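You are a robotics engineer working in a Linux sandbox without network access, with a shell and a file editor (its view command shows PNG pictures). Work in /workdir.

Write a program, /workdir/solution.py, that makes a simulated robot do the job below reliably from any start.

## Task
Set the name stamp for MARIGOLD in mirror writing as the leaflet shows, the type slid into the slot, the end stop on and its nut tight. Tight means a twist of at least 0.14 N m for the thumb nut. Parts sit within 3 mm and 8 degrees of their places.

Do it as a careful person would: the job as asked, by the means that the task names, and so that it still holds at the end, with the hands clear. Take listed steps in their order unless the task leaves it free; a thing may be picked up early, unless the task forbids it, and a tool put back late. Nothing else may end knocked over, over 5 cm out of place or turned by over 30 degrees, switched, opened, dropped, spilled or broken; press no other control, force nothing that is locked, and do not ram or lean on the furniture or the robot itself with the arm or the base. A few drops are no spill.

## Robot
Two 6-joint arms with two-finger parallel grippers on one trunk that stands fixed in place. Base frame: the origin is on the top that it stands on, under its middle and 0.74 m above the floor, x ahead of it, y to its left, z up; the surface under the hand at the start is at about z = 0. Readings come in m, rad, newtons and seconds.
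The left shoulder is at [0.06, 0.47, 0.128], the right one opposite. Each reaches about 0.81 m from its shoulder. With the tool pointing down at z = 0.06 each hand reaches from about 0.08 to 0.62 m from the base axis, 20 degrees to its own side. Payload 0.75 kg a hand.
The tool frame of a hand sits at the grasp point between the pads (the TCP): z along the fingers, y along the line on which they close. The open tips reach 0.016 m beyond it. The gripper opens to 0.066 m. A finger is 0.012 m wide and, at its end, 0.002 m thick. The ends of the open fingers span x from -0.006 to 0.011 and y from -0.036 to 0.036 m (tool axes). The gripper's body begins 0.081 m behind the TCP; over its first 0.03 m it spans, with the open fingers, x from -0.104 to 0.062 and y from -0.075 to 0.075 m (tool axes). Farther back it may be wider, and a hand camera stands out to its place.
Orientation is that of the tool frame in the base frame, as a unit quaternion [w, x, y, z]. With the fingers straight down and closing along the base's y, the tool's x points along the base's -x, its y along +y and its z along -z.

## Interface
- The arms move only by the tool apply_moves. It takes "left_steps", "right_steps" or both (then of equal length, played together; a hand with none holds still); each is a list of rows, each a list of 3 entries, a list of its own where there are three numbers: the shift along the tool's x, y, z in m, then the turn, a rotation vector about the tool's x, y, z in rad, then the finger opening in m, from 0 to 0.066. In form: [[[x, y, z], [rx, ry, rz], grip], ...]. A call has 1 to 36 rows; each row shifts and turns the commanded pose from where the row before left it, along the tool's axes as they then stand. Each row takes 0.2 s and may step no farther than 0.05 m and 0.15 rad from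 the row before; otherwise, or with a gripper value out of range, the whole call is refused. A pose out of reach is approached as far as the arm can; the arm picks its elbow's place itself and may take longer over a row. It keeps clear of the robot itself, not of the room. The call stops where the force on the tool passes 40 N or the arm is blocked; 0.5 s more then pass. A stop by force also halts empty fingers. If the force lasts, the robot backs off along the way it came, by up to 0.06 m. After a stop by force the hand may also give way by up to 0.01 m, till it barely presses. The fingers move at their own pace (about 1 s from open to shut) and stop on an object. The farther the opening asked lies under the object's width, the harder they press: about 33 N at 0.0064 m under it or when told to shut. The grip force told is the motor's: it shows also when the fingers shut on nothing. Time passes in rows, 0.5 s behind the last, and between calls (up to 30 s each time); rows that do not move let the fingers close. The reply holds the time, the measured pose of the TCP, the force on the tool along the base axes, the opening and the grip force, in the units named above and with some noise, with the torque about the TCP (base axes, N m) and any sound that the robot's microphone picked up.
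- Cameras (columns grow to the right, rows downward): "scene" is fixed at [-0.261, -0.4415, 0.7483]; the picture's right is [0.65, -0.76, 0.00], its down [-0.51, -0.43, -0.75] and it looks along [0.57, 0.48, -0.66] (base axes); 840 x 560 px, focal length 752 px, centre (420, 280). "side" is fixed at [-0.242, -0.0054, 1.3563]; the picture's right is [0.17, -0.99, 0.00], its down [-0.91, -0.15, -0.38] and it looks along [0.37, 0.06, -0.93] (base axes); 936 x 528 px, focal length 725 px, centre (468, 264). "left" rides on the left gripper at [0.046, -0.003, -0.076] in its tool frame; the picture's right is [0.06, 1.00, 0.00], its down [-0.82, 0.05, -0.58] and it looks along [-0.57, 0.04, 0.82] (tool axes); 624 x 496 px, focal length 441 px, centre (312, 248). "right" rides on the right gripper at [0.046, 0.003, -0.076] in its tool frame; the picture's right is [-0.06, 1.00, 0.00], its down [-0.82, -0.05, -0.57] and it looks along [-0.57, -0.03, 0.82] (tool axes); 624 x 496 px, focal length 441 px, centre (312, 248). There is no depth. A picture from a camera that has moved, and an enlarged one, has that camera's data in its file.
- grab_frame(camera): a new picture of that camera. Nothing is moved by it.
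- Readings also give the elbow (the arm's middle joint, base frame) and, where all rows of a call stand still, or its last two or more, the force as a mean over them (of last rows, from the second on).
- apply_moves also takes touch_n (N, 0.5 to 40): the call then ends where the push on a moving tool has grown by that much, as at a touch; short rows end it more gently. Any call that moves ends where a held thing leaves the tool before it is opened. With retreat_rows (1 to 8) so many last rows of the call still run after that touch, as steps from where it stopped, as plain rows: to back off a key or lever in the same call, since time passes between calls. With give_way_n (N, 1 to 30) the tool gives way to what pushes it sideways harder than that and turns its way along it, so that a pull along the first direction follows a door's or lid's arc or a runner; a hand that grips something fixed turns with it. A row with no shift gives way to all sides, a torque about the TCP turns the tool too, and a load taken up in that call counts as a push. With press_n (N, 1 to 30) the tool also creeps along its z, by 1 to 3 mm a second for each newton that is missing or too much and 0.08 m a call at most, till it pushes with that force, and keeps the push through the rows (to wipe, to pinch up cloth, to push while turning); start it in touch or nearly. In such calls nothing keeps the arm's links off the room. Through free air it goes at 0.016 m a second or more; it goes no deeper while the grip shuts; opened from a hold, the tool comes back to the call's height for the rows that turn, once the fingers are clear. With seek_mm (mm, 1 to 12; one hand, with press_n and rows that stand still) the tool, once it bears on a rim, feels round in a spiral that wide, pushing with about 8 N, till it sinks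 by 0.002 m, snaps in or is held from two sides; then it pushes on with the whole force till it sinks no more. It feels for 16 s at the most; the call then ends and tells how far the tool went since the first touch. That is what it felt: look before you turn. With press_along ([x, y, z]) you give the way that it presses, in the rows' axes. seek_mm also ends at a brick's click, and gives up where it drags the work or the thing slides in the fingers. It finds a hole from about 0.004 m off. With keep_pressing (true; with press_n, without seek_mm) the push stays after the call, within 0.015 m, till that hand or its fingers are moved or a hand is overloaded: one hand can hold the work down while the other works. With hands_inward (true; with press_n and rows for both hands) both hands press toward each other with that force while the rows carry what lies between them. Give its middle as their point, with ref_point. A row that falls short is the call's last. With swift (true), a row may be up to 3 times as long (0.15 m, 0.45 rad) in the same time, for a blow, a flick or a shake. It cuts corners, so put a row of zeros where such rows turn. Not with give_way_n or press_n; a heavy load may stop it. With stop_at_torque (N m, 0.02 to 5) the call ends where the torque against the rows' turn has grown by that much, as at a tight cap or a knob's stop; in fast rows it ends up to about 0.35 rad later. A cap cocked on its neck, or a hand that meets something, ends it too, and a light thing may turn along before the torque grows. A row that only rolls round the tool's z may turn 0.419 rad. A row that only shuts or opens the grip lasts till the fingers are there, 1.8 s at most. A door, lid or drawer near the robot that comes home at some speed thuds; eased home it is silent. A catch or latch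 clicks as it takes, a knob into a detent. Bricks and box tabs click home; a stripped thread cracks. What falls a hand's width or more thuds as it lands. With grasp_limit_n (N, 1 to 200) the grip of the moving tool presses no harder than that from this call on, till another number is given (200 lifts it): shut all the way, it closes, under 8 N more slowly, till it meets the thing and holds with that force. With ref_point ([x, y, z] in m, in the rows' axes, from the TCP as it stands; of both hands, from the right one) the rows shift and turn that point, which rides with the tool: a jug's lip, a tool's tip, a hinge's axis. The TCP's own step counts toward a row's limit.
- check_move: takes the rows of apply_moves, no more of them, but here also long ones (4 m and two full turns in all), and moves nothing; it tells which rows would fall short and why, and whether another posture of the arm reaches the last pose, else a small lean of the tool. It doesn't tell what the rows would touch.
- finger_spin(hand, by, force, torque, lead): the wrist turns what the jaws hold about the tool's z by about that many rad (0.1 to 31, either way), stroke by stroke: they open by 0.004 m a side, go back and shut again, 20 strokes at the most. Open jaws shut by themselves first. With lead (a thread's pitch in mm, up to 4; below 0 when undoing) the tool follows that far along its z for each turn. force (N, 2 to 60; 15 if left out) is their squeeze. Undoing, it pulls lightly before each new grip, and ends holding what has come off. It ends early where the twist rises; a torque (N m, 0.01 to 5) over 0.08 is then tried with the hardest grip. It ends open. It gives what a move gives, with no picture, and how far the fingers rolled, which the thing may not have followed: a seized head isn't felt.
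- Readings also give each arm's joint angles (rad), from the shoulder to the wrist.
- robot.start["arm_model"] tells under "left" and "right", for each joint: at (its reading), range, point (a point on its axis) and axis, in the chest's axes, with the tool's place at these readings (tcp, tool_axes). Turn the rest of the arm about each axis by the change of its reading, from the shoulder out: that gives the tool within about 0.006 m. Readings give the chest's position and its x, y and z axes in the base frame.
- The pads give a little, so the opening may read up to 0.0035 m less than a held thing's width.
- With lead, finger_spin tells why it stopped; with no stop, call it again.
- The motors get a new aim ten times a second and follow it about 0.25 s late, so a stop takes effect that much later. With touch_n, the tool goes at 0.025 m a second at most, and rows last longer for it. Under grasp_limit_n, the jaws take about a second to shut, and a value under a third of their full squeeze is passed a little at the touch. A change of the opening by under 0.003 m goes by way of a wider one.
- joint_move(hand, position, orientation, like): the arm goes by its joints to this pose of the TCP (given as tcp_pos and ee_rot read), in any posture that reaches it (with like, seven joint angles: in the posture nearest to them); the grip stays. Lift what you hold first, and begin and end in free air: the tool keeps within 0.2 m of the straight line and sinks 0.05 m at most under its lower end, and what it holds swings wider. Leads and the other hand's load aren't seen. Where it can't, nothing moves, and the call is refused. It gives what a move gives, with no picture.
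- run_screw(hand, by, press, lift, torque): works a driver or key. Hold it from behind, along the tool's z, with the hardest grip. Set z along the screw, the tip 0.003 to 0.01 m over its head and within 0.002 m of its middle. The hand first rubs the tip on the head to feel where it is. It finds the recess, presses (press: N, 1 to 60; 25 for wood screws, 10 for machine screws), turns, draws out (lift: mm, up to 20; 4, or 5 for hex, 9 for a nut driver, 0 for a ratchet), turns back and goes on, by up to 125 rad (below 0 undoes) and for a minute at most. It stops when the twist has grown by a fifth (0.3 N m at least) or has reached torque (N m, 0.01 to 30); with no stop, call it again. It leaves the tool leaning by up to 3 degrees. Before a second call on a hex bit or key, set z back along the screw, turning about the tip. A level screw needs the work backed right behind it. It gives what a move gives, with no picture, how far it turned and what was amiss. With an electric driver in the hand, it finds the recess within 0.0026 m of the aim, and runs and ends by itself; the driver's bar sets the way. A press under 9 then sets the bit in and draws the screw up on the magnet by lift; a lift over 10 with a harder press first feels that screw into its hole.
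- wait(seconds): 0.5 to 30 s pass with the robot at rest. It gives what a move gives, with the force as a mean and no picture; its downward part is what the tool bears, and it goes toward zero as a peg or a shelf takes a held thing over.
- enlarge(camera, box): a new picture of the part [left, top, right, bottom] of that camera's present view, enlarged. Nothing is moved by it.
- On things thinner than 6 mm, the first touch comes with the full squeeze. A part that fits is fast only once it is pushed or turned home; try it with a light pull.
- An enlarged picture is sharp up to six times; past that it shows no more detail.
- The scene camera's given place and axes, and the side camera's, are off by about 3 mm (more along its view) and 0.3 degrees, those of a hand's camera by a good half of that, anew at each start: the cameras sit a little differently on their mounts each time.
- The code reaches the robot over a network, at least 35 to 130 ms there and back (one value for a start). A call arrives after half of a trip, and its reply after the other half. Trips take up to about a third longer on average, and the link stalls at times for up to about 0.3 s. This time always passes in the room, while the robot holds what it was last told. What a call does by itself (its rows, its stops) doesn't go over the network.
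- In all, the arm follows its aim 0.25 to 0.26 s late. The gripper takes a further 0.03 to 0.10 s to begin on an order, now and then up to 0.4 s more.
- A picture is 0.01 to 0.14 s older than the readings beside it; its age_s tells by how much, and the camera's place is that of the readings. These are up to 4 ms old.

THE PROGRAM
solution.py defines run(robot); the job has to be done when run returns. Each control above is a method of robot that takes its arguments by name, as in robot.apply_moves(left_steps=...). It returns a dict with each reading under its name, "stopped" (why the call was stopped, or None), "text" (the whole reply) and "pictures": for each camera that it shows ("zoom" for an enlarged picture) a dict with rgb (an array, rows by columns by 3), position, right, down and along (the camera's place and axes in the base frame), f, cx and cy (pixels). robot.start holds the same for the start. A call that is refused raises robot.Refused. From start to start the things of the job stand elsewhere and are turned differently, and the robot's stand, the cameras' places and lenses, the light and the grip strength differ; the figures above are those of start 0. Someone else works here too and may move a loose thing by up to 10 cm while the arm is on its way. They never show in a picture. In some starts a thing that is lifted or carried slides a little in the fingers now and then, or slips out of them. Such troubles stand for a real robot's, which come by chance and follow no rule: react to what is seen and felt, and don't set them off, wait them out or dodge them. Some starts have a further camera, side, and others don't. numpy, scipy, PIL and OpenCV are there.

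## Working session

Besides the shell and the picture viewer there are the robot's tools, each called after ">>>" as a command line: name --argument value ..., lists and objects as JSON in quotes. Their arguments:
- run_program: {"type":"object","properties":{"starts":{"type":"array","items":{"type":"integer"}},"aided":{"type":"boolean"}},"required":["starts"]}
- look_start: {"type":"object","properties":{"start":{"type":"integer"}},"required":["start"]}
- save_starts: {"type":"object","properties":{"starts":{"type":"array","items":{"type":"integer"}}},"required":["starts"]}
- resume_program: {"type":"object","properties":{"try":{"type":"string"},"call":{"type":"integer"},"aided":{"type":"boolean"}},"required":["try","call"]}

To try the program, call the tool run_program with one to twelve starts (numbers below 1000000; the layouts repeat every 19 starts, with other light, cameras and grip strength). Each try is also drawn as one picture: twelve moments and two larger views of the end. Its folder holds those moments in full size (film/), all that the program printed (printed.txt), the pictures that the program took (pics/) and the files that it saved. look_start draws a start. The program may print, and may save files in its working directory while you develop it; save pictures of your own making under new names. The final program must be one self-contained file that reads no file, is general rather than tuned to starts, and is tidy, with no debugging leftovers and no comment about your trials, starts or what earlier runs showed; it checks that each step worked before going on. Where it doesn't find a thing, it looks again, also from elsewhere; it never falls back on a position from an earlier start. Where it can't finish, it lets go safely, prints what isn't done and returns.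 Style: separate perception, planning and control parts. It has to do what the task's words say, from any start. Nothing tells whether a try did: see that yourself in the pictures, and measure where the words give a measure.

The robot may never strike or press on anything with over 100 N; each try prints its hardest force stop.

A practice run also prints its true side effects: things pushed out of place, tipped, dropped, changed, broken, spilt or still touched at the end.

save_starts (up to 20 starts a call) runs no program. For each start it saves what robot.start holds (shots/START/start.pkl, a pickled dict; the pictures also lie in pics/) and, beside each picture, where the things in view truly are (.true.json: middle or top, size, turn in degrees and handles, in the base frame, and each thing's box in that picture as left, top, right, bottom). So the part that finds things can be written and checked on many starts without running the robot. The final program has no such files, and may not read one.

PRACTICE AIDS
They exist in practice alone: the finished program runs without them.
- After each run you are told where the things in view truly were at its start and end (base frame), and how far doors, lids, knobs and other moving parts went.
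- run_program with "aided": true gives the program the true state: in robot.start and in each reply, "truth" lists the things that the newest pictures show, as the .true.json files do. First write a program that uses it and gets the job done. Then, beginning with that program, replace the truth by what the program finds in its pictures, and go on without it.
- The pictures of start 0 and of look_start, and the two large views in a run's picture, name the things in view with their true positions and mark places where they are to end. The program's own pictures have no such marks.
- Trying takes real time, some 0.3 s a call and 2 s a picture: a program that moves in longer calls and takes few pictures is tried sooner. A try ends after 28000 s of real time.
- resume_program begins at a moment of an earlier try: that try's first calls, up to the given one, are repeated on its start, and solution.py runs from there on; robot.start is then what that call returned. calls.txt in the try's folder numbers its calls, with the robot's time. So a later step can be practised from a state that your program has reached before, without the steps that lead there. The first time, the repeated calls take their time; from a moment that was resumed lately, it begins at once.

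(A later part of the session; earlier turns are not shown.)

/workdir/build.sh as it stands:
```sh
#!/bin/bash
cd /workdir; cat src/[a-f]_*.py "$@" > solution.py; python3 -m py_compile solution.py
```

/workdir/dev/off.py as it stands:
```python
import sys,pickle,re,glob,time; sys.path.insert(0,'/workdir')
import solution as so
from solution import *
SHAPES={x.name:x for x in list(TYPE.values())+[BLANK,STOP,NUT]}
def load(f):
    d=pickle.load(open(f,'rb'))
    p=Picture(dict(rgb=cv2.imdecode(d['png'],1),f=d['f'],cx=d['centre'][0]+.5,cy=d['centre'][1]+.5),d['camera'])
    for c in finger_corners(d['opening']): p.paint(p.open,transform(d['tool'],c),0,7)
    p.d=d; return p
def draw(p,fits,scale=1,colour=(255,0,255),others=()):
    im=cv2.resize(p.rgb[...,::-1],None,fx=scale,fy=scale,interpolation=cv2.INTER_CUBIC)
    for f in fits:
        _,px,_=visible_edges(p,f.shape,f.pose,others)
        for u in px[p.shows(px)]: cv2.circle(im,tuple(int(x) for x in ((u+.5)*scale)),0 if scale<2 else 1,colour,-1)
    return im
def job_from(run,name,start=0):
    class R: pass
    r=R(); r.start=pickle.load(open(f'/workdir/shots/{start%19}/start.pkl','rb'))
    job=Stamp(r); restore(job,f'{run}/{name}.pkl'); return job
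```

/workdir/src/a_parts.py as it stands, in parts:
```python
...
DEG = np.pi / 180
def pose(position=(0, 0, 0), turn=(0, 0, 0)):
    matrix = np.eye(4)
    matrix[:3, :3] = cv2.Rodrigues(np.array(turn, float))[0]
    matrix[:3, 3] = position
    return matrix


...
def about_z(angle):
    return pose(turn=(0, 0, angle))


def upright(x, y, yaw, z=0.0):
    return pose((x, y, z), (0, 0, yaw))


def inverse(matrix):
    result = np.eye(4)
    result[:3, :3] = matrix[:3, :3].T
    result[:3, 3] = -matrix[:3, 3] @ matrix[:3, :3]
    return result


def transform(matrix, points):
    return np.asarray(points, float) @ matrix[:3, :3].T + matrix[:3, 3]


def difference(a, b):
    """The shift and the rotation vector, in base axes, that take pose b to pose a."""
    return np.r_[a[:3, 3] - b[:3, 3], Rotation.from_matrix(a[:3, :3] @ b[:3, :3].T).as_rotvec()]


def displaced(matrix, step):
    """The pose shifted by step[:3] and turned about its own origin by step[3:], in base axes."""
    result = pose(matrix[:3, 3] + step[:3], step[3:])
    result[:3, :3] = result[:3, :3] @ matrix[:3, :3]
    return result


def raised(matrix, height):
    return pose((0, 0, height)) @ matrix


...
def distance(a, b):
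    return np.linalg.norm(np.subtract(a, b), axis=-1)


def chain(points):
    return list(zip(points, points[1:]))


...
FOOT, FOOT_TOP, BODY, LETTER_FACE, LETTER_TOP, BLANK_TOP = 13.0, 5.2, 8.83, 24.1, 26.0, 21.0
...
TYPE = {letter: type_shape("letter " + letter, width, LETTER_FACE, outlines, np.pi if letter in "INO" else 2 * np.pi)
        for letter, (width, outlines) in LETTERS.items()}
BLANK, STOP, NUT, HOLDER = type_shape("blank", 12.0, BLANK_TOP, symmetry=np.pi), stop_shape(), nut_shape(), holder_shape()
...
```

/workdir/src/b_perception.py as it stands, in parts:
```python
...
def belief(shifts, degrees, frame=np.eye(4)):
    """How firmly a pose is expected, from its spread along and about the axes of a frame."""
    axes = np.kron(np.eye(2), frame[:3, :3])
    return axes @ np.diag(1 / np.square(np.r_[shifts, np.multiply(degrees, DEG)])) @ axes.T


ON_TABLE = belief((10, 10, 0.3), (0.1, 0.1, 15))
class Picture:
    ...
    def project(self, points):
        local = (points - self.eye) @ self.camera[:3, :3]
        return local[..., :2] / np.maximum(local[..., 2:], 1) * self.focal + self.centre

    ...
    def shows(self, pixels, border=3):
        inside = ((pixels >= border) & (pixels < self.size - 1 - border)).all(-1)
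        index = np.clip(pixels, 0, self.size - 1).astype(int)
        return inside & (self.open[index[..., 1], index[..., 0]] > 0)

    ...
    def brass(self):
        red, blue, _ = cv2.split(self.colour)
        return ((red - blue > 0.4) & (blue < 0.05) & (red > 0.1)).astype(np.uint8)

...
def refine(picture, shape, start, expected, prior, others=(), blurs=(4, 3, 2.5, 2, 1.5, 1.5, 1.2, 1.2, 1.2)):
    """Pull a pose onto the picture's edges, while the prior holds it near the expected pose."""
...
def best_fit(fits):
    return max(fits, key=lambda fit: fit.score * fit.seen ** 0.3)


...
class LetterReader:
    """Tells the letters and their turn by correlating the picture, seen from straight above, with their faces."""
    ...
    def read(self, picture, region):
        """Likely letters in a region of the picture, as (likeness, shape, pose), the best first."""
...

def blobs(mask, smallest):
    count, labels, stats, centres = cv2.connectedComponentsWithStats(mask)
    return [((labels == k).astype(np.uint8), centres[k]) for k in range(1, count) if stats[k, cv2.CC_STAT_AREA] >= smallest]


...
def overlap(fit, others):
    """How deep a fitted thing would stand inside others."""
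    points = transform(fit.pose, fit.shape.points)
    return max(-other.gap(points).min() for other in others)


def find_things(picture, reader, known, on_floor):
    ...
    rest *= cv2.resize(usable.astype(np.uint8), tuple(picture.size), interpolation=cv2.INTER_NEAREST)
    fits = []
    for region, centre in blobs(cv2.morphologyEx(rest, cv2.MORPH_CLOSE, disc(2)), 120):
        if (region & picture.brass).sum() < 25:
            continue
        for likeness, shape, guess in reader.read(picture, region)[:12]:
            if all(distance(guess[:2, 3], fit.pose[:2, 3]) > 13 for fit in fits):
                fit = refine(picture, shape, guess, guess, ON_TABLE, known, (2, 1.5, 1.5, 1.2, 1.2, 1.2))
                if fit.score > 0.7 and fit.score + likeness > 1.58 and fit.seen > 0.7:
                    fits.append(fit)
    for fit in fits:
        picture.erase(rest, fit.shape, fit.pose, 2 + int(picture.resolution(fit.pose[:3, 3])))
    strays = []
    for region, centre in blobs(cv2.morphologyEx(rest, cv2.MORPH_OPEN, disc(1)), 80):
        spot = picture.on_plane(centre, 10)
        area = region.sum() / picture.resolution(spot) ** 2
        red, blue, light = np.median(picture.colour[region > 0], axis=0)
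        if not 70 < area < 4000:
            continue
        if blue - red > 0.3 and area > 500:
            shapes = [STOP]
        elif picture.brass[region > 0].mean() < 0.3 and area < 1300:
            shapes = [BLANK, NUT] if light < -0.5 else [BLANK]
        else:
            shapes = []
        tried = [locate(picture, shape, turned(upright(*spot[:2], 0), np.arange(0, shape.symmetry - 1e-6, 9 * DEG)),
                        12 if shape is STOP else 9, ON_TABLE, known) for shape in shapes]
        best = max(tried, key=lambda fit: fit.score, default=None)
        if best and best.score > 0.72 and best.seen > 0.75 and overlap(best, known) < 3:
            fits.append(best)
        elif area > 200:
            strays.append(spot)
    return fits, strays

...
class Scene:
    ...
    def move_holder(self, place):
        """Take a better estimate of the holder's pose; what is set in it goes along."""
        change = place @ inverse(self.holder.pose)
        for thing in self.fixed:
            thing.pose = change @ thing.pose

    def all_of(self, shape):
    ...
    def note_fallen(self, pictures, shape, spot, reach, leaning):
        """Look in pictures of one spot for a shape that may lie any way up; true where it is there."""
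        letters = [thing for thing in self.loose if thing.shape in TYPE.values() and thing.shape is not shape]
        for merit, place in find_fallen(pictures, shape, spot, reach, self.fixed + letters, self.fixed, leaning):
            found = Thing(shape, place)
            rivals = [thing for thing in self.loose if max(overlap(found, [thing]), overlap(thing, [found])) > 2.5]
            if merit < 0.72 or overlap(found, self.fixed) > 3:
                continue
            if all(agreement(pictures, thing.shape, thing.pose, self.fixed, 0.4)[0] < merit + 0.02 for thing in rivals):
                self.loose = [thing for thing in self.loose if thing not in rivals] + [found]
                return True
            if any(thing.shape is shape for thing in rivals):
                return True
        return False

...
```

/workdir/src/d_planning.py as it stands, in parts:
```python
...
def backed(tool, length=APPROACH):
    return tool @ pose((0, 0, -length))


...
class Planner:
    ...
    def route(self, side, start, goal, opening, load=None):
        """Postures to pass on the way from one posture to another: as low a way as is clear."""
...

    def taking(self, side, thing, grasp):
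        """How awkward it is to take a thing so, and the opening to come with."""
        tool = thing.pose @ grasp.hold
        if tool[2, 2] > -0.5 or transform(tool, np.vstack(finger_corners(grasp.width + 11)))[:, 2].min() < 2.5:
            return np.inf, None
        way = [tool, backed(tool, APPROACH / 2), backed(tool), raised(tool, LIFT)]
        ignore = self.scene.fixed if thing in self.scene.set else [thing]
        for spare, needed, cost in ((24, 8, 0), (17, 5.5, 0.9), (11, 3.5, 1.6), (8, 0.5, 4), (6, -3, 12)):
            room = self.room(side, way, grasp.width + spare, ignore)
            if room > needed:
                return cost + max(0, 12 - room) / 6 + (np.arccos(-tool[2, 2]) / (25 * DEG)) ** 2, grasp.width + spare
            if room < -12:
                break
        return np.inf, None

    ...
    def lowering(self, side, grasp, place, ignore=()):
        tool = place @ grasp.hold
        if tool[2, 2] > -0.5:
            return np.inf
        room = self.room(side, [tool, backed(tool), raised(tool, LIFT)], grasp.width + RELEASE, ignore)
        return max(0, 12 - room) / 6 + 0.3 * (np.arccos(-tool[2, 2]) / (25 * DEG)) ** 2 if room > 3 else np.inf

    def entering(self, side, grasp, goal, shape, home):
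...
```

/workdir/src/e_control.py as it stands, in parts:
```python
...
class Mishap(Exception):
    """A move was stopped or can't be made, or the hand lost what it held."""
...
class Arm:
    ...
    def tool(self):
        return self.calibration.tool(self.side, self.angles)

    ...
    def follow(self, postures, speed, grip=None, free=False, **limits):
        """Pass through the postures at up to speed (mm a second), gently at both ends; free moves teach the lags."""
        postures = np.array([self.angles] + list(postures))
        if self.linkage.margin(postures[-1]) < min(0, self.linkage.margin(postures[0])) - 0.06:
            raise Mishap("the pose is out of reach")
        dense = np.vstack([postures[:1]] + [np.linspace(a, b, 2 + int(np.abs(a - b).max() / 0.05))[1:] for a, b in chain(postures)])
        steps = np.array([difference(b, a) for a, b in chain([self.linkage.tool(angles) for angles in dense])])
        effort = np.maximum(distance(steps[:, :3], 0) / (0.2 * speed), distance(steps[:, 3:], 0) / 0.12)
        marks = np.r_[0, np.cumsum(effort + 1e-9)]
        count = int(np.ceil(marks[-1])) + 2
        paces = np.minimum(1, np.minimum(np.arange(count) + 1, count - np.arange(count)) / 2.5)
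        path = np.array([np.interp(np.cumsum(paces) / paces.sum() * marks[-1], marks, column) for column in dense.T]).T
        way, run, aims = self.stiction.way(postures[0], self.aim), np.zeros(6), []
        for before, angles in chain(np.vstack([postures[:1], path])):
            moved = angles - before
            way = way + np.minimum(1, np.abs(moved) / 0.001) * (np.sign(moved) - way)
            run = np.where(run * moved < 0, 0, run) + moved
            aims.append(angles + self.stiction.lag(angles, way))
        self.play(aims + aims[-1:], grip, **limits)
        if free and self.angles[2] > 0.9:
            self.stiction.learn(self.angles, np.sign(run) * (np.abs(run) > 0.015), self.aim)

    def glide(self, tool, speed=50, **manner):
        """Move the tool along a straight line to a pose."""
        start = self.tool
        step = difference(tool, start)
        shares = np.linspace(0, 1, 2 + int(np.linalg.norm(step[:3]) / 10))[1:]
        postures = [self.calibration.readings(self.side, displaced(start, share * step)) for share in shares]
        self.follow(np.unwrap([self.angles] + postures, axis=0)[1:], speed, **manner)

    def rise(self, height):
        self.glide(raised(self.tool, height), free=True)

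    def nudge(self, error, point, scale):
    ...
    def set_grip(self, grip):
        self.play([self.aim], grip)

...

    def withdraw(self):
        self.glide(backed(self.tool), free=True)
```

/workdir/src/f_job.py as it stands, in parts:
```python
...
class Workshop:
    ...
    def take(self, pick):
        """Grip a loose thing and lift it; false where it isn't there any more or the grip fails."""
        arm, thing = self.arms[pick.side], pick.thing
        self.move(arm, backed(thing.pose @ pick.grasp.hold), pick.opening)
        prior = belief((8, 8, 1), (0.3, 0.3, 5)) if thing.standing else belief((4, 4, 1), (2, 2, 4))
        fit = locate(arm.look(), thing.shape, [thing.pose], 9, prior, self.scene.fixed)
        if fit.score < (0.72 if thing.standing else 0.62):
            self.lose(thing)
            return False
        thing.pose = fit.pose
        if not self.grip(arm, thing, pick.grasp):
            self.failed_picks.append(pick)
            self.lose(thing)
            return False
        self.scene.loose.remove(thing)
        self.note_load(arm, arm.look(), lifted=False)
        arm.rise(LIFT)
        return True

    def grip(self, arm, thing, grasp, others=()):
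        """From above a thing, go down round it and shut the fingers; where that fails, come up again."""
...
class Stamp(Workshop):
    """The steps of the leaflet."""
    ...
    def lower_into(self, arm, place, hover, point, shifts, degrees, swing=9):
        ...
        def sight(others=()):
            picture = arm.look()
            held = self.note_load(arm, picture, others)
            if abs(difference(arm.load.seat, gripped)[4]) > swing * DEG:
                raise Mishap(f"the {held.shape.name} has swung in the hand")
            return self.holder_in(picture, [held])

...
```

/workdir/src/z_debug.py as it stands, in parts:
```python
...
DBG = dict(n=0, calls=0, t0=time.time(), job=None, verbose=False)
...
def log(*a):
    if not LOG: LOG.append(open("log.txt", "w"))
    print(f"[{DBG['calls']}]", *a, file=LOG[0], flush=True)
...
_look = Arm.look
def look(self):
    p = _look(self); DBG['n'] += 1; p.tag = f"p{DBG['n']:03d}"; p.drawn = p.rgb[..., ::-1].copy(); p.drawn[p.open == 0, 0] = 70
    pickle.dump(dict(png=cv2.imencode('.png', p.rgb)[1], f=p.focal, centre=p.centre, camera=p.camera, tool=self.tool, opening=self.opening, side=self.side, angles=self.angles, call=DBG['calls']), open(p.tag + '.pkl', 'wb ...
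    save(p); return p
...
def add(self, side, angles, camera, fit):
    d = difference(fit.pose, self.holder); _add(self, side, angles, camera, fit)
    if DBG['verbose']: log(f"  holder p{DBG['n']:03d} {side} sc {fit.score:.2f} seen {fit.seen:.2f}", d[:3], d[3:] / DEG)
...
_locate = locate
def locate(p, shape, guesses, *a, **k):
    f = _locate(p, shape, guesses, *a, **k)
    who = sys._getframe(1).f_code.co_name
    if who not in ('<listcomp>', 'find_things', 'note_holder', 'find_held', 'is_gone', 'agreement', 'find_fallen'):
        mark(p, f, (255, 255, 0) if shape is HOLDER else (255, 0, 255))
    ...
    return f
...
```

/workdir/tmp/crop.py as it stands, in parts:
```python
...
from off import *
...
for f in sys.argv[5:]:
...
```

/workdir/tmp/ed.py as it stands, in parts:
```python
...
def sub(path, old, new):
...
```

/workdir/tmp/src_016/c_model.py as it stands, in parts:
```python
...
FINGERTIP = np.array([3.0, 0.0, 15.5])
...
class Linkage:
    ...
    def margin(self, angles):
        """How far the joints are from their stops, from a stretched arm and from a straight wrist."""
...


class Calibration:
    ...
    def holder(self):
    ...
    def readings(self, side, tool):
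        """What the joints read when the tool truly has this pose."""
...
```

```bash
cd /workdir && python3 tmp/crop.py tmp/m.png 4 "(0,0,624,496)" 0.7 runs/017_start5/p0{06,24,25,26,27,28,29,52}.jpg; sed -n 284,302p src/b_perception.py; cat > tmp/a3.py <<'E'
import sys; sys.path.insert(0,'/workdir/dev')
from off import *
np.set_printoptions(precision=2,suppress=True,linewidth=200)
R=LetterReader()
for run in sys.argv[1:]:
    txt=open(run+'/log.txt').read()
    for m in re.finditer(r'take letter (\w) at \[(.*?)\] (-?\d+) .*\n.*take (p\d+) letter \w ([\d.]+)',txt):
        sh=TYPE[m[1]]; pos=np.array(m[2].split(),float); p=load(f'{run}/{m[4]}.pkl')
        g=upright(*pos[:2],int(m[3])*DEG); f=so._locate(p,sh,[g],9,belief((8,8,1),(.3,.3,5)))
        t=time.time(); wrong=[]
        for o in TYPE.values():
            for k in range(4):
                if (o is sh and (k*np.pi/2)%sh.symmetry<1e-3) or k*np.pi/2>o.symmetry-1e-3: continue
                s=f.pose@about_z(k*np.pi/2); wrong.append((refine(p,o,s,s,ON_TABLE,(),(2,1.5,1.2,1.2)).score,o.name[-1],k))
        wrong.sort(reverse=True); t1=time.time()-t
        print(run[-7:],m[1],m[5],f'{f.score:.2f}',[(round(float(a),2),b,c) for a,b,c in wrong[:3]],f'{t1:.1f}s')
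E
python3 tmp/a3.py runs/017_start5 runs/017_start4 runs/017_start16 runs/017_start18 runs/017_start14
```

```text
        if (high - low).max() > 250:
            return []
        grid = plane_grid(low, high, 1.0, LETTER_TOP)
        light = picture.rgb[..., :2].mean(2, dtype=np.float32)
        light = cv2.GaussianBlur(light, (0, 0), max(0.3, 0.35 * picture.resolution(spots[0])))
        inner = np.s_[self.HALF:-self.HALF, self.HALF:-self.HALF]
        inside = picture.rectify(region, grid)[inner] > 0
        if not inside.any():
            return []
        patches = np.lib.stride_tricks.sliding_window_view(picture.rectify(light, grid), (2 * self.HALF + 1,) * 2)
        patches = patches[inside].reshape(inside.sum(), -1)
        count = self.masks.sum(0)
        spread = np.square(patches) @ self.masks - np.square(patches @ self.masks) / count
        likeness = patches @ self.faces / np.sqrt(np.maximum(spread, 0) + 60 * count)
        spots, best, values = grid[inner][inside], likeness.argmax(1), likeness.max(1)
        found = []
        while values.max() > 0.7:
            index = values.argmax()
            letter, yaw = self.entries[best[index]]
_start5 D 0.93 0.93 [(0.88, 'G', 2), (0.79, 'G', 0), (0.77, 'D', 2)] 0.2s
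_start5 L 0.94 0.94 [(0.83, 'L', 2), (0.77, 'E', 0), (0.75, 'E', 2)] 0.2s
_start5 O 0.95 0.95 [(0.81, 'G', 2), (0.77, 'N', 0), (0.76, 'D', 0)] 0.1s
_start5 G 0.95 0.94 [(0.88, 'D', 2), (0.8, 'G', 2), (0.78, 'A', 2)] 0.1s
_start5 I 0.94 0.94 [(0.58, 'L', 0), (0.53, 'L', 2), (0.53, 'E', 0)] 0.1s
_start5 R 0.93 0.93 [(0.8, 'R', 2), (0.78, 'E', 2), (0.77, 'L', 2)] 0.1s
_start5 A 0.94 0.94 [(0.77, 'A', 2), (0.74, 'N', 0), (0.72, 'G', 2)] 0.1s
_start5 M 0.95 0.95 [(0.88, 'M', 2), (0.69, 'O', 0), (0.67, 'N', 0)] 0.1s
_start4 D 0.89 0.90 [(0.85, 'G', 2), (0.76, 'G', 0), (0.75, 'O', 0)] 0.1s
_start4 L 0.90 0.90 [(0.79, 'L', 2), (0.78, 'E', 0), (0.75, 'E', 2)] 0.1s
_start4 O 0.94 0.94 [(0.83, 'G', 2), (0.82, 'D', 0), (0.78, 'N', 0)] 0.1s
_start4 G 0.92 0.92 [(0.85, 'D', 2), (0.78, 'O', 0), (0.77, 'G', 2)] 0.1s
_start4 I 0.88 0.88 [(0.58, 'L', 2), (0.56, 'L', 0), (0.54, 'E', 0)] 0.2s
_start4 R 0.90 0.90 [(0.75, 'R', 2), (0.74, 'L', 2), (0.73, 'L', 0)] 0.1s
_start4 A 0.92 0.92 [(0.76, 'A', 2), (0.74, 'N', 0), (0.73, 'G', 2)] 0.1s
_start4 M 0.91 0.90 [(0.84, 'M', 2), (0.64, 'O', 0), (0.64, 'I', 0)] 0.1s
start16 D 0.93 0.93 [(0.86, 'G', 2), (0.78, 'D', 2), (0.77, 'G', 0)] 0.1s
start16 L 0.92 0.92 [(0.84, 'L', 2), (0.79, 'E', 0), (0.74, 'E', 2)] 0.1s
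start16 O 0.91 0.91 [(0.75, 'G', 2), (0.73, 'N', 0), (0.72, 'D', 0)] 0.1s
start16 O 0.79 0.35 [(0.46, 'A', 1), (0.45, 'A', 3), (0.45, 'G', 3)] 0.1s
start16 O 0.93 0.93 [(0.79, 'G', 0), (0.75, 'N', 0), (0.74, 'D', 2)] 0.1s
start16 G 0.93 0.93 [(0.88, 'D', 2), (0.8, 'G', 2), (0.8, 'D', 0)] 0.1s
start16 I 0.89 0.90 [(0.6, 'L', 2), (0.57, 'L', 0), (0.57, 'E', 2)] 0.1s
start16 R 0.92 0.92 [(0.81, 'R', 2), (0.78, 'L', 2), (0.76, 'E', 0)] 0.1s
start16 A 0.92 0.91 [(0.77, 'A', 2), (0.73, 'N', 0), (0.72, 'G', 2)] 0.1s
start16 M 0.93 0.93 [(0.86, 'M', 2), (0.63, 'O', 0), (0.59, 'A', 0)] 0.1s
start18 D 0.95 0.95 [(0.87, 'G', 2), (0.79, 'D', 2), (0.78, 'G', 0)] 0.1s
start18 L 0.93 0.94 [(0.8, 'L', 2), (0.79, 'E', 0), (0.75, 'E', 2)] 0.1s
start18 L 0.15 0.15 [(0.17, 'L', 3), (0.17, 'R', 3), (0.17, 'L', 1)] 0.1s
start18 L 0.87 0.87 [(0.78, 'L', 2), (0.75, 'E', 0), (0.71, 'E', 2)] 0.1s
start18 O 0.91 0.91 [(0.78, 'G', 0), (0.74, 'N', 0), (0.73, 'A', 0)] 0.1s
start18 G 0.93 0.93 [(0.88, 'D', 2), (0.78, 'A', 2), (0.78, 'D', 0)] 0.1s
start18 I 0.95 0.95 [(0.6, 'L', 2), (0.59, 'L', 0), (0.53, 'E', 2)] 0.1s
start18 R 0.86 0.86 [(0.76, 'R', 2), (0.71, 'E', 2), (0.71, 'E', 0)] 0.1s
start18 A 0.94 0.94 [(0.79, 'A', 2), (0.75, 'N', 0), (0.75, 'G', 2)] 0.1s
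start18 M 0.94 0.94 [(0.87, 'M', 2), (0.68, 'O', 0), (0.65, 'A', 2)] 0.1s
start14 D 0.95 0.95 [(0.88, 'G', 2), (0.81, 'D', 2), (0.81, 'G', 0)] 0.1s
start14 L 0.89 0.89 [(0.8, 'L', 2), (0.76, 'E', 0), (0.72, 'E', 2)] 0.1s
start14 O 0.94 0.93 [(0.78, 'G', 2), (0.73, 'D', 0), (0.73, 'N', 0)] 0.1s
start14 G 0.91 0.91 [(0.87, 'D', 2), (0.78, 'O', 0), (0.77, 'G', 2)] 0.1s
start14 I 0.94 0.94 [(0.57, 'L', 0), (0.53, 'L', 2), (0.52, 'E', 0)] 0.1s
start14 R 0.87 0.87 [(0.7, 'R', 2), (0.7, 'L', 2), (0.7, 'D', 0)] 0.1s
start14 A 0.92 0.92 [(0.76, 'A', 2), (0.73, 'N', 0), (0.69, 'O', 0)] 0.1s
start14 M 0.92 0.92 [(0.85, 'M', 2), (0.65, 'I', 0), (0.64, 'O', 0)] 0.1s
```

View /workdir/tmp/m.png

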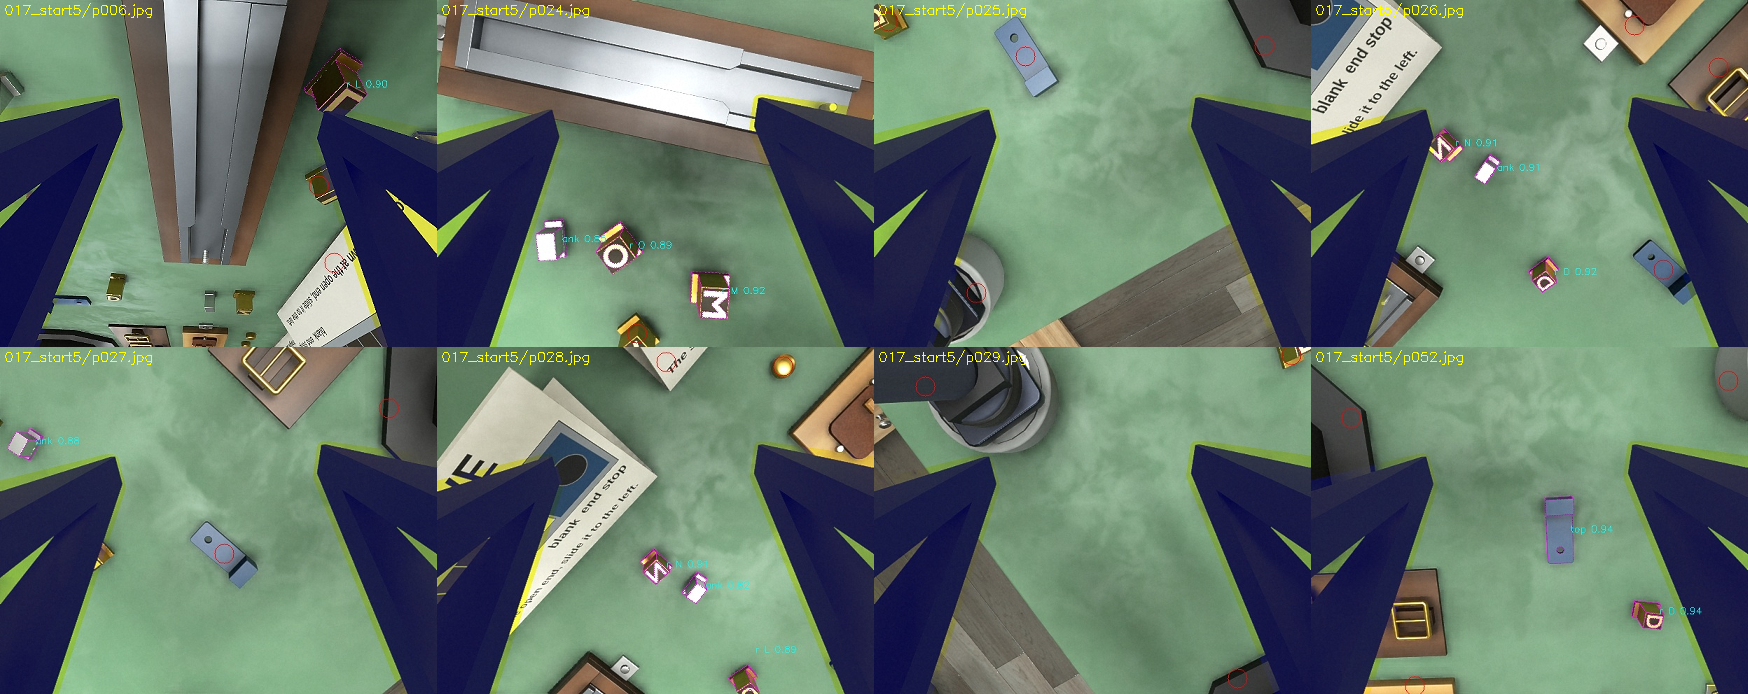

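```bash
cd /workdir && cat tmp/ed.py && cat > tmp/e3.py <<'E'
import sys; sys.path.insert(0,'/workdir/tmp')
from ed import *
sub(B,'''        change = place @ inverse(self.holder.pose)
        for thing in self.fixed:
            thing.pose = change @ thing.pose
''','''        for thing in self.set:
            thing.pose = place @ inverse(self.holder.pose) @ thing.pose
        self.holder.pose = place
''')
sub(B,'''        if blue - red > 0.3 and area > 500:
            shapes = [STOP]
        elif picture.brass[region > 0].mean() < 0.3 and area < 1300:
            shapes = [BLANK, NUT] if light < -0.5 else [BLANK]
        else:
            shapes = []
''','''        small = picture.brass[region > 0].mean() < 0.3 and area < 1300
        shapes = [shape for shape, likely in ((STOP, blue > red + 0.05 and area > 500), (BLANK, small), (NUT, small and light < -0.5))
                  if likely]
''')
sub(B,'''                if fit.score > 0.7 and fit.score + likeness > 1.58 and fit.seen > 0.7:
''','''                face = picture.project(transform(fit.pose, shape.points[shape.points[:, 2] > LETTER_FACE]))
                if fit.score > 0.7 and fit.score + likeness > 1.58 and fit.seen > 0.7 and picture.shows(face).all():
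''')
sub(B,'''def blobs(mask, smallest):''','''def read_closely(picture, fit, others):
    """The letter, and its turn, that fits best where a standing piece has been fitted in a close picture."""
    rivals = [(shape, fit.pose @ about_z(turn)) for shape in TYPE.values() for turn in np.arange(0, 6, np.pi) if turn < shape.symmetry]
    best = best_fit(refine(picture, shape, start, start, ON_TABLE, others, (2, 1.5, 1.2, 1.2)) for shape, start in rivals)
    return best if best.score > fit.score + 0.015 else fit


def blobs(mask, smallest):''')
sub(B,'''            rivals = [thing for thing in self.loose if max(overlap(found, [thing]), overlap(thing, [found])) > 2.5]
''','''            rivals = [thing for thing in self.loose if distance(thing.middle, found.middle) < 10
                      or max(overlap(found, [thing]), overlap(thing, [found])) > 2.5]
''')
sub(F,'''        thing.pose = fit.pose
        if not self.grip(arm, thing, pick.grasp):
''','''        read = read_closely(picture, fit, self.scene.fixed) if thing.standing and thing.shape in TYPE.values() else fit
        thing.shape, thing.pose = read.shape, read.pose
        if read is not fit:
            return False
        if not self.grip(arm, thing, pick.grasp):
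''')
sub(F,'''        fit = locate(arm.look(), thing.shape, [thing.pose], 9, prior, self.scene.fixed)
''','''        picture = arm.look()
        fit = locate(picture, thing.shape, [thing.pose], 9, prior, self.scene.fixed)
''')
sub(F,'''false where it isn't there any more or the grip fails."""''','''false where it isn't there as thought, or the grip fails."""''')
sub(E,'''        if self.linkage.margin(postures[-1]) < min(0, self.linkage.margin(postures[0])) - 0.06:
''','''        if not self.reaches(postures[-1]):
''')
sub(E,'''    def look(self):''','''    def reaches(self, angles):
        return self.linkage.margin(angles) > min(0, self.linkage.margin(self.angles)) - 0.06

    def look(self):''')
sub(E,'''    def rise(self, height):
        self.glide(raised(self.tool, height), free=True)
''','''    def retreat(self, tool):
        """Glide through free air toward a pose, as far as the arm reaches."""
        step = difference(tool, self.tool)
        for share in (1, 0.8, 0.6, 0.4, 0.2):
            goal = displaced(self.tool, share * step)
            if self.reaches(self.calibration.readings(self.side, goal)):
                self.glide(goal, free=True)
                return

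    def rise(self, height):
        self.retreat(raised(self.tool, height))

    def withdraw(self):
        self.retreat(backed(self.tool))
''')
sub(E,'''
    def withdraw(self):
        self.glide(backed(self.tool), free=True)
''','')
sub(D,'''    def taking(self, side, thing, grasp):''','''    def stretch(self, side, tool):
        """The cost of working at a pose with the elbow nearly straight, where the arm is hard to steer."""
        return 5 * max(0, 1.0 - self.calibration.readings(side, tool)[2])

    def taking(self, side, thing, grasp):''')
sub(D,'''                return cost + max(0, 12 - room) / 6 + (np.arccos(-tool[2, 2]) / (25 * DEG)) ** 2, grasp.width + spare
''','''                cost += max(0, 12 - room) / 6 + (np.arccos(-tool[2, 2]) / (25 * DEG)) ** 2 + 0.5 * self.stretch(side, tool)
                return cost, grasp.width + spare
''')
sub(D,'''        return max(0, 12 - room) / 6 + 0.3 * (np.arccos(-tool[2, 2]) / (25 * DEG)) ** 2 if room > 3 else np.inf
''','''        if room < 3:
            return np.inf
        return max(0, 12 - room) / 6 + 0.3 * (np.arccos(-tool[2, 2]) / (25 * DEG)) ** 2 + self.stretch(side, tool)
''')
E
python3 tmp/e3.py && ./build.sh src/z_debug.py && cat src/x4.py src/x5.py | head -70; for r in runs/017_start*; do echo $r slides $(grep -c ' slid ' $r/log.txt) stops $(grep -c STOPPED $r/log.txt) settle5 $(grep -c 'settle by' $r/log.txt) moved $(grep -c MOVED $r/log.txt) left $(grep -c 'left the tool; ' $r/log.txt); done
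```

```text
A,B,C,D,E,F,Z=['/workdir/src/%s.py'%n for n in ('a_parts','b_perception','c_model','d_planning','e_control','f_job','z_debug')]
def sub(path, old, new):
    s=open(path).read(); assert s.count(old)==1, (path, s.count(old), old); open(path,'w').write(s.replace(old,new))
def between(path, start, end, new):
    s=open(path).read(); assert s.count(start)==1,(start,s.count(start)); a=s.index(start); b=s.index(end,a+1) if end else len(s); open(path,'w').write(s[:a]+new+s[b:])
def run(robot):
    job = resumed(robot, '/workdir/runs/009_start6/end.pkl'); DBG['verbose'] = True
    for a in job.arms.values(): a.stiction = Stiction(a.linkage)
    place = pose((STUD, 0, STUD_TOP))
    def setting(side, grasp, goal):
        tool = job.scene.holder.pose @ goal @ grasp.hold
        return job.planner.lowering(side, grasp, job.scene.holder.pose @ goal, job.scene.fixed) + abs(np.cos(heading(tool))) + .05 * job.calibration.readings(side, tool)[5]
    arm, goal = job.fetch(NUT, [0], [(place @ about_z(t * DEG), 0) for t in range(0, 360, 10)], setting)
    log('roll', arm.angles[5], 'seat', arm.load.seat[:3, 3])
    job.move(arm, job.scene.holder.pose @ raised(goal, 25) @ inverse(arm.load.seat))
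    H = job.sight(arm)
    arm.glide(H @ raised(goal, 5) @ inverse(arm.load.seat), 30, free=True)
    for _ in range(3):
        H = job.sight(arm); arm.settle(H @ raised(goal, 3), arm.load.seat, (.4, .4, 2.5), (1, 1, 5))
    H = job.sight(arm)
    def rel(tag):
        H = job.sight(arm); log(tag, d6(difference(inverse(H) @ arm.tool @ arm.load.seat, goal)), 'roll', arm.angles[5], 'M', arm.link.readings[arm.side + '_moment'])
    rel('hover')
    arm.glide(H @ raised(goal, -2) @ inverse(arm.load.seat), 10); rel('down')
    arm.glide(H @ raised(goal, -5) @ inverse(arm.load.seat), 10); rel('down')
    checkpoint(job, 'onstud')
    for i in range(3):
        r = job.link.call('finger_spin', hand=arm.side, by=12, force=15, torque=.25, lead=1); log(r['text'].replace('\n', ' | '))
        p = arm.look(); H = job.holder_in(p); f = locate(p, NUT, [H @ raised(goal, z) for z in (0, -3, -6, -9)], 4, belief((1, 1, 3), (2, 2, 1)), grain=.4)
        log('nut', f.score, d6(difference(inverse(H) @ f.pose, goal)), 'tool', d6(difference(inverse(H) @ arm.tool, goal)))
def run(robot):
    job = resumed(robot, '/workdir/runs/012_start6/onstud.pkl'); DBG['verbose'] = True
    arm = job.arms['right']; S = arm.side
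    def roll(to, pace, **k):
        n = int(np.ceil(abs(to - arm.aim[5]) / pace)); d = (to - arm.aim[5]) / n
        r = job.link.call('apply_moves', **{S + '_steps': [[[0, 0, 0], [0, 0, d], arm.grip / 1000]] * n}, **k)
        arm.aim = np.r_[arm.aim[:5], to]
        log(f"roll to {to:.2f} at {arm.angles[5]:.3f} M", r[S + '_moment'], 'F', r[S + '_wrist_force'], 'op', r[S + '_opening'], r[S + '_gripper_force'], r['stopped'], 't', r['t'])
        return r['stopped']
    def where():
        p = arm.look(); H = job.holder_in(p)
        f = locate(p, NUT, [H @ pose((STUD, 0, z)) for z in (24, 27, 30)], 4, belief((1, 1, 3), (1, 1, 1)), grain=.4)
        t = inverse(f.pose) @ arm.tool
        log('nut', round(f.score, 2), transform(inverse(H), f.pose[:3, 3]).round(2).tolist(), 'tip', transform(t, (0, 0, 15.5)).round(2).tolist(), 'axis', t[:2, 2] / DEG)
        return f, H
    arm.grip = 0
    stopped = roll(2.85, .4, stop_at_torque=.15)
    for stroke in range(16):
        if stopped: break
        where()
        arm.set_grip(28)
        roll(-2.85, .41)
        f, H = where()
        goal = H @ inverse(H) @ f.pose
        R = (inverse(H) @ arm.tool); yaw = np.arctan2(-R[1, 0], -R[0, 0])
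        goal = pose(f.pose[:3, 3]) @ pose((0,0,0), Rotation.from_matrix(H[:3,:3]).as_rotvec()) @ pose((0, 0, 5.5)) @ pointing(yaw, 0)
        arm.settle(goal, pose((0, 0, 15.5)), (.6, .6, 1.5), (1.2, 1.2, 10), 4)
        arm.set_grip(0)
        stopped = roll(2.85, .4, stop_at_torque=.15)
    for _ in range(2):
        r = job.link.call('wait', seconds=.5); log(r[S + '_moment'], arm.angles)
    where(); checkpoint(job, 'seated')
runs/017_start10 slides 11 stops 2 settle5 2 moved 1 left 0
runs/017_start11 slides 10 stops 1 settle5 11 moved 4 left 0
runs/017_start14 slides 12 stops 3 settle5 0 moved 1 left 0
runs/017_start15 slides 13 stops 4 settle5 2 moved 2 left 0
runs/017_start16 slides 15 stops 8 settle5 4 moved 3 left 2
runs/017_start18 slides 16 stops 7 settle5 8 moved 2 left 0
runs/017_start3 slides 8 stops 1 settle5 3 moved 2 left 2
runs/017_start4 slides 11 stops 2 settle5 4 moved 1 left 0
runs/017_start5 slides 14 stops 6 settle5 0 moved 0 left 2
runs/017_start7 slides 4 stops 2 settle5 4 moved 0 left 0
runs/017_start9 slides 11 stops 2 settle5 0 moved 0 left 0
```

```bash
cd /workdir && cat > src/x7.py <<'E'
# forced drops (development only)
_lower = Stamp.lower_into
DROPPED = set()
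def lower_into(self, arm, place, hover, *a, **k):
    if 'rng' not in DBG: DBG['rng'] = np.random.default_rng(int(abs(self.calibration.first[-3]) * 1000 + abs(self.calibration.values[0]) * 1e7))
    rng, key = DBG['rng'], len(self.scene.set)
    if key not in DROPPED:
        DROPPED.add(key)
        if rng.random() < (0.35 if key < 10 else 0.9):
            goal = self.scene.holder.pose @ raised(place, hover + 20) @ inverse(arm.load.seat)
            way = self.planner.route(arm.side, arm.angles, self.calibration.readings(arm.side, goal), arm.opening, arm.load)
            way = np.vstack([np.linspace(x, y, 20)[1:] for x, y in chain([arm.angles] + way)])
            tools = np.array([arm.linkage.tool(x)[:3, 3] for x in way]); s = np.r_[0, np.cumsum(distance(tools[1:], tools[:-1]))]
            cut = max(1, np.searchsorted(s, s[-1] * rng.uniform(0.2, 1.0)))
            arm.follow(way[:cut], 110)
            load, arm.load = arm.load, None
            log('  FORCED DROP', load.shape.name, (arm.tool @ load.seat)[:3, 3], 'holder frame', (inverse(self.scene.holder.pose) @ arm.tool @ load.seat)[:3, 3])
            tip = arm.tool @ pose(FINGERTIP)
            lean = pose(tip[:3, 3] + (0, 0, 6), rng.normal(0, 9 * DEG, 3) * (1, 1, 0)) @ pose(-tip[:3, 3]) @ arm.tool
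            if arm.reaches(self.calibration.readings(arm.side, lean)): arm.glide(lean)
            arm.set_grip(arm.opening + 5); arm.rise(15); arm.set_grip(0); arm.load = load
            raise Mishap('forced drop')
    return _lower(self, arm, place, hover, *a, **k)
Stamp.lower_into = lower_into
E
./build.sh src/z_debug.py src/x7.py
```

```text
(no output)
```

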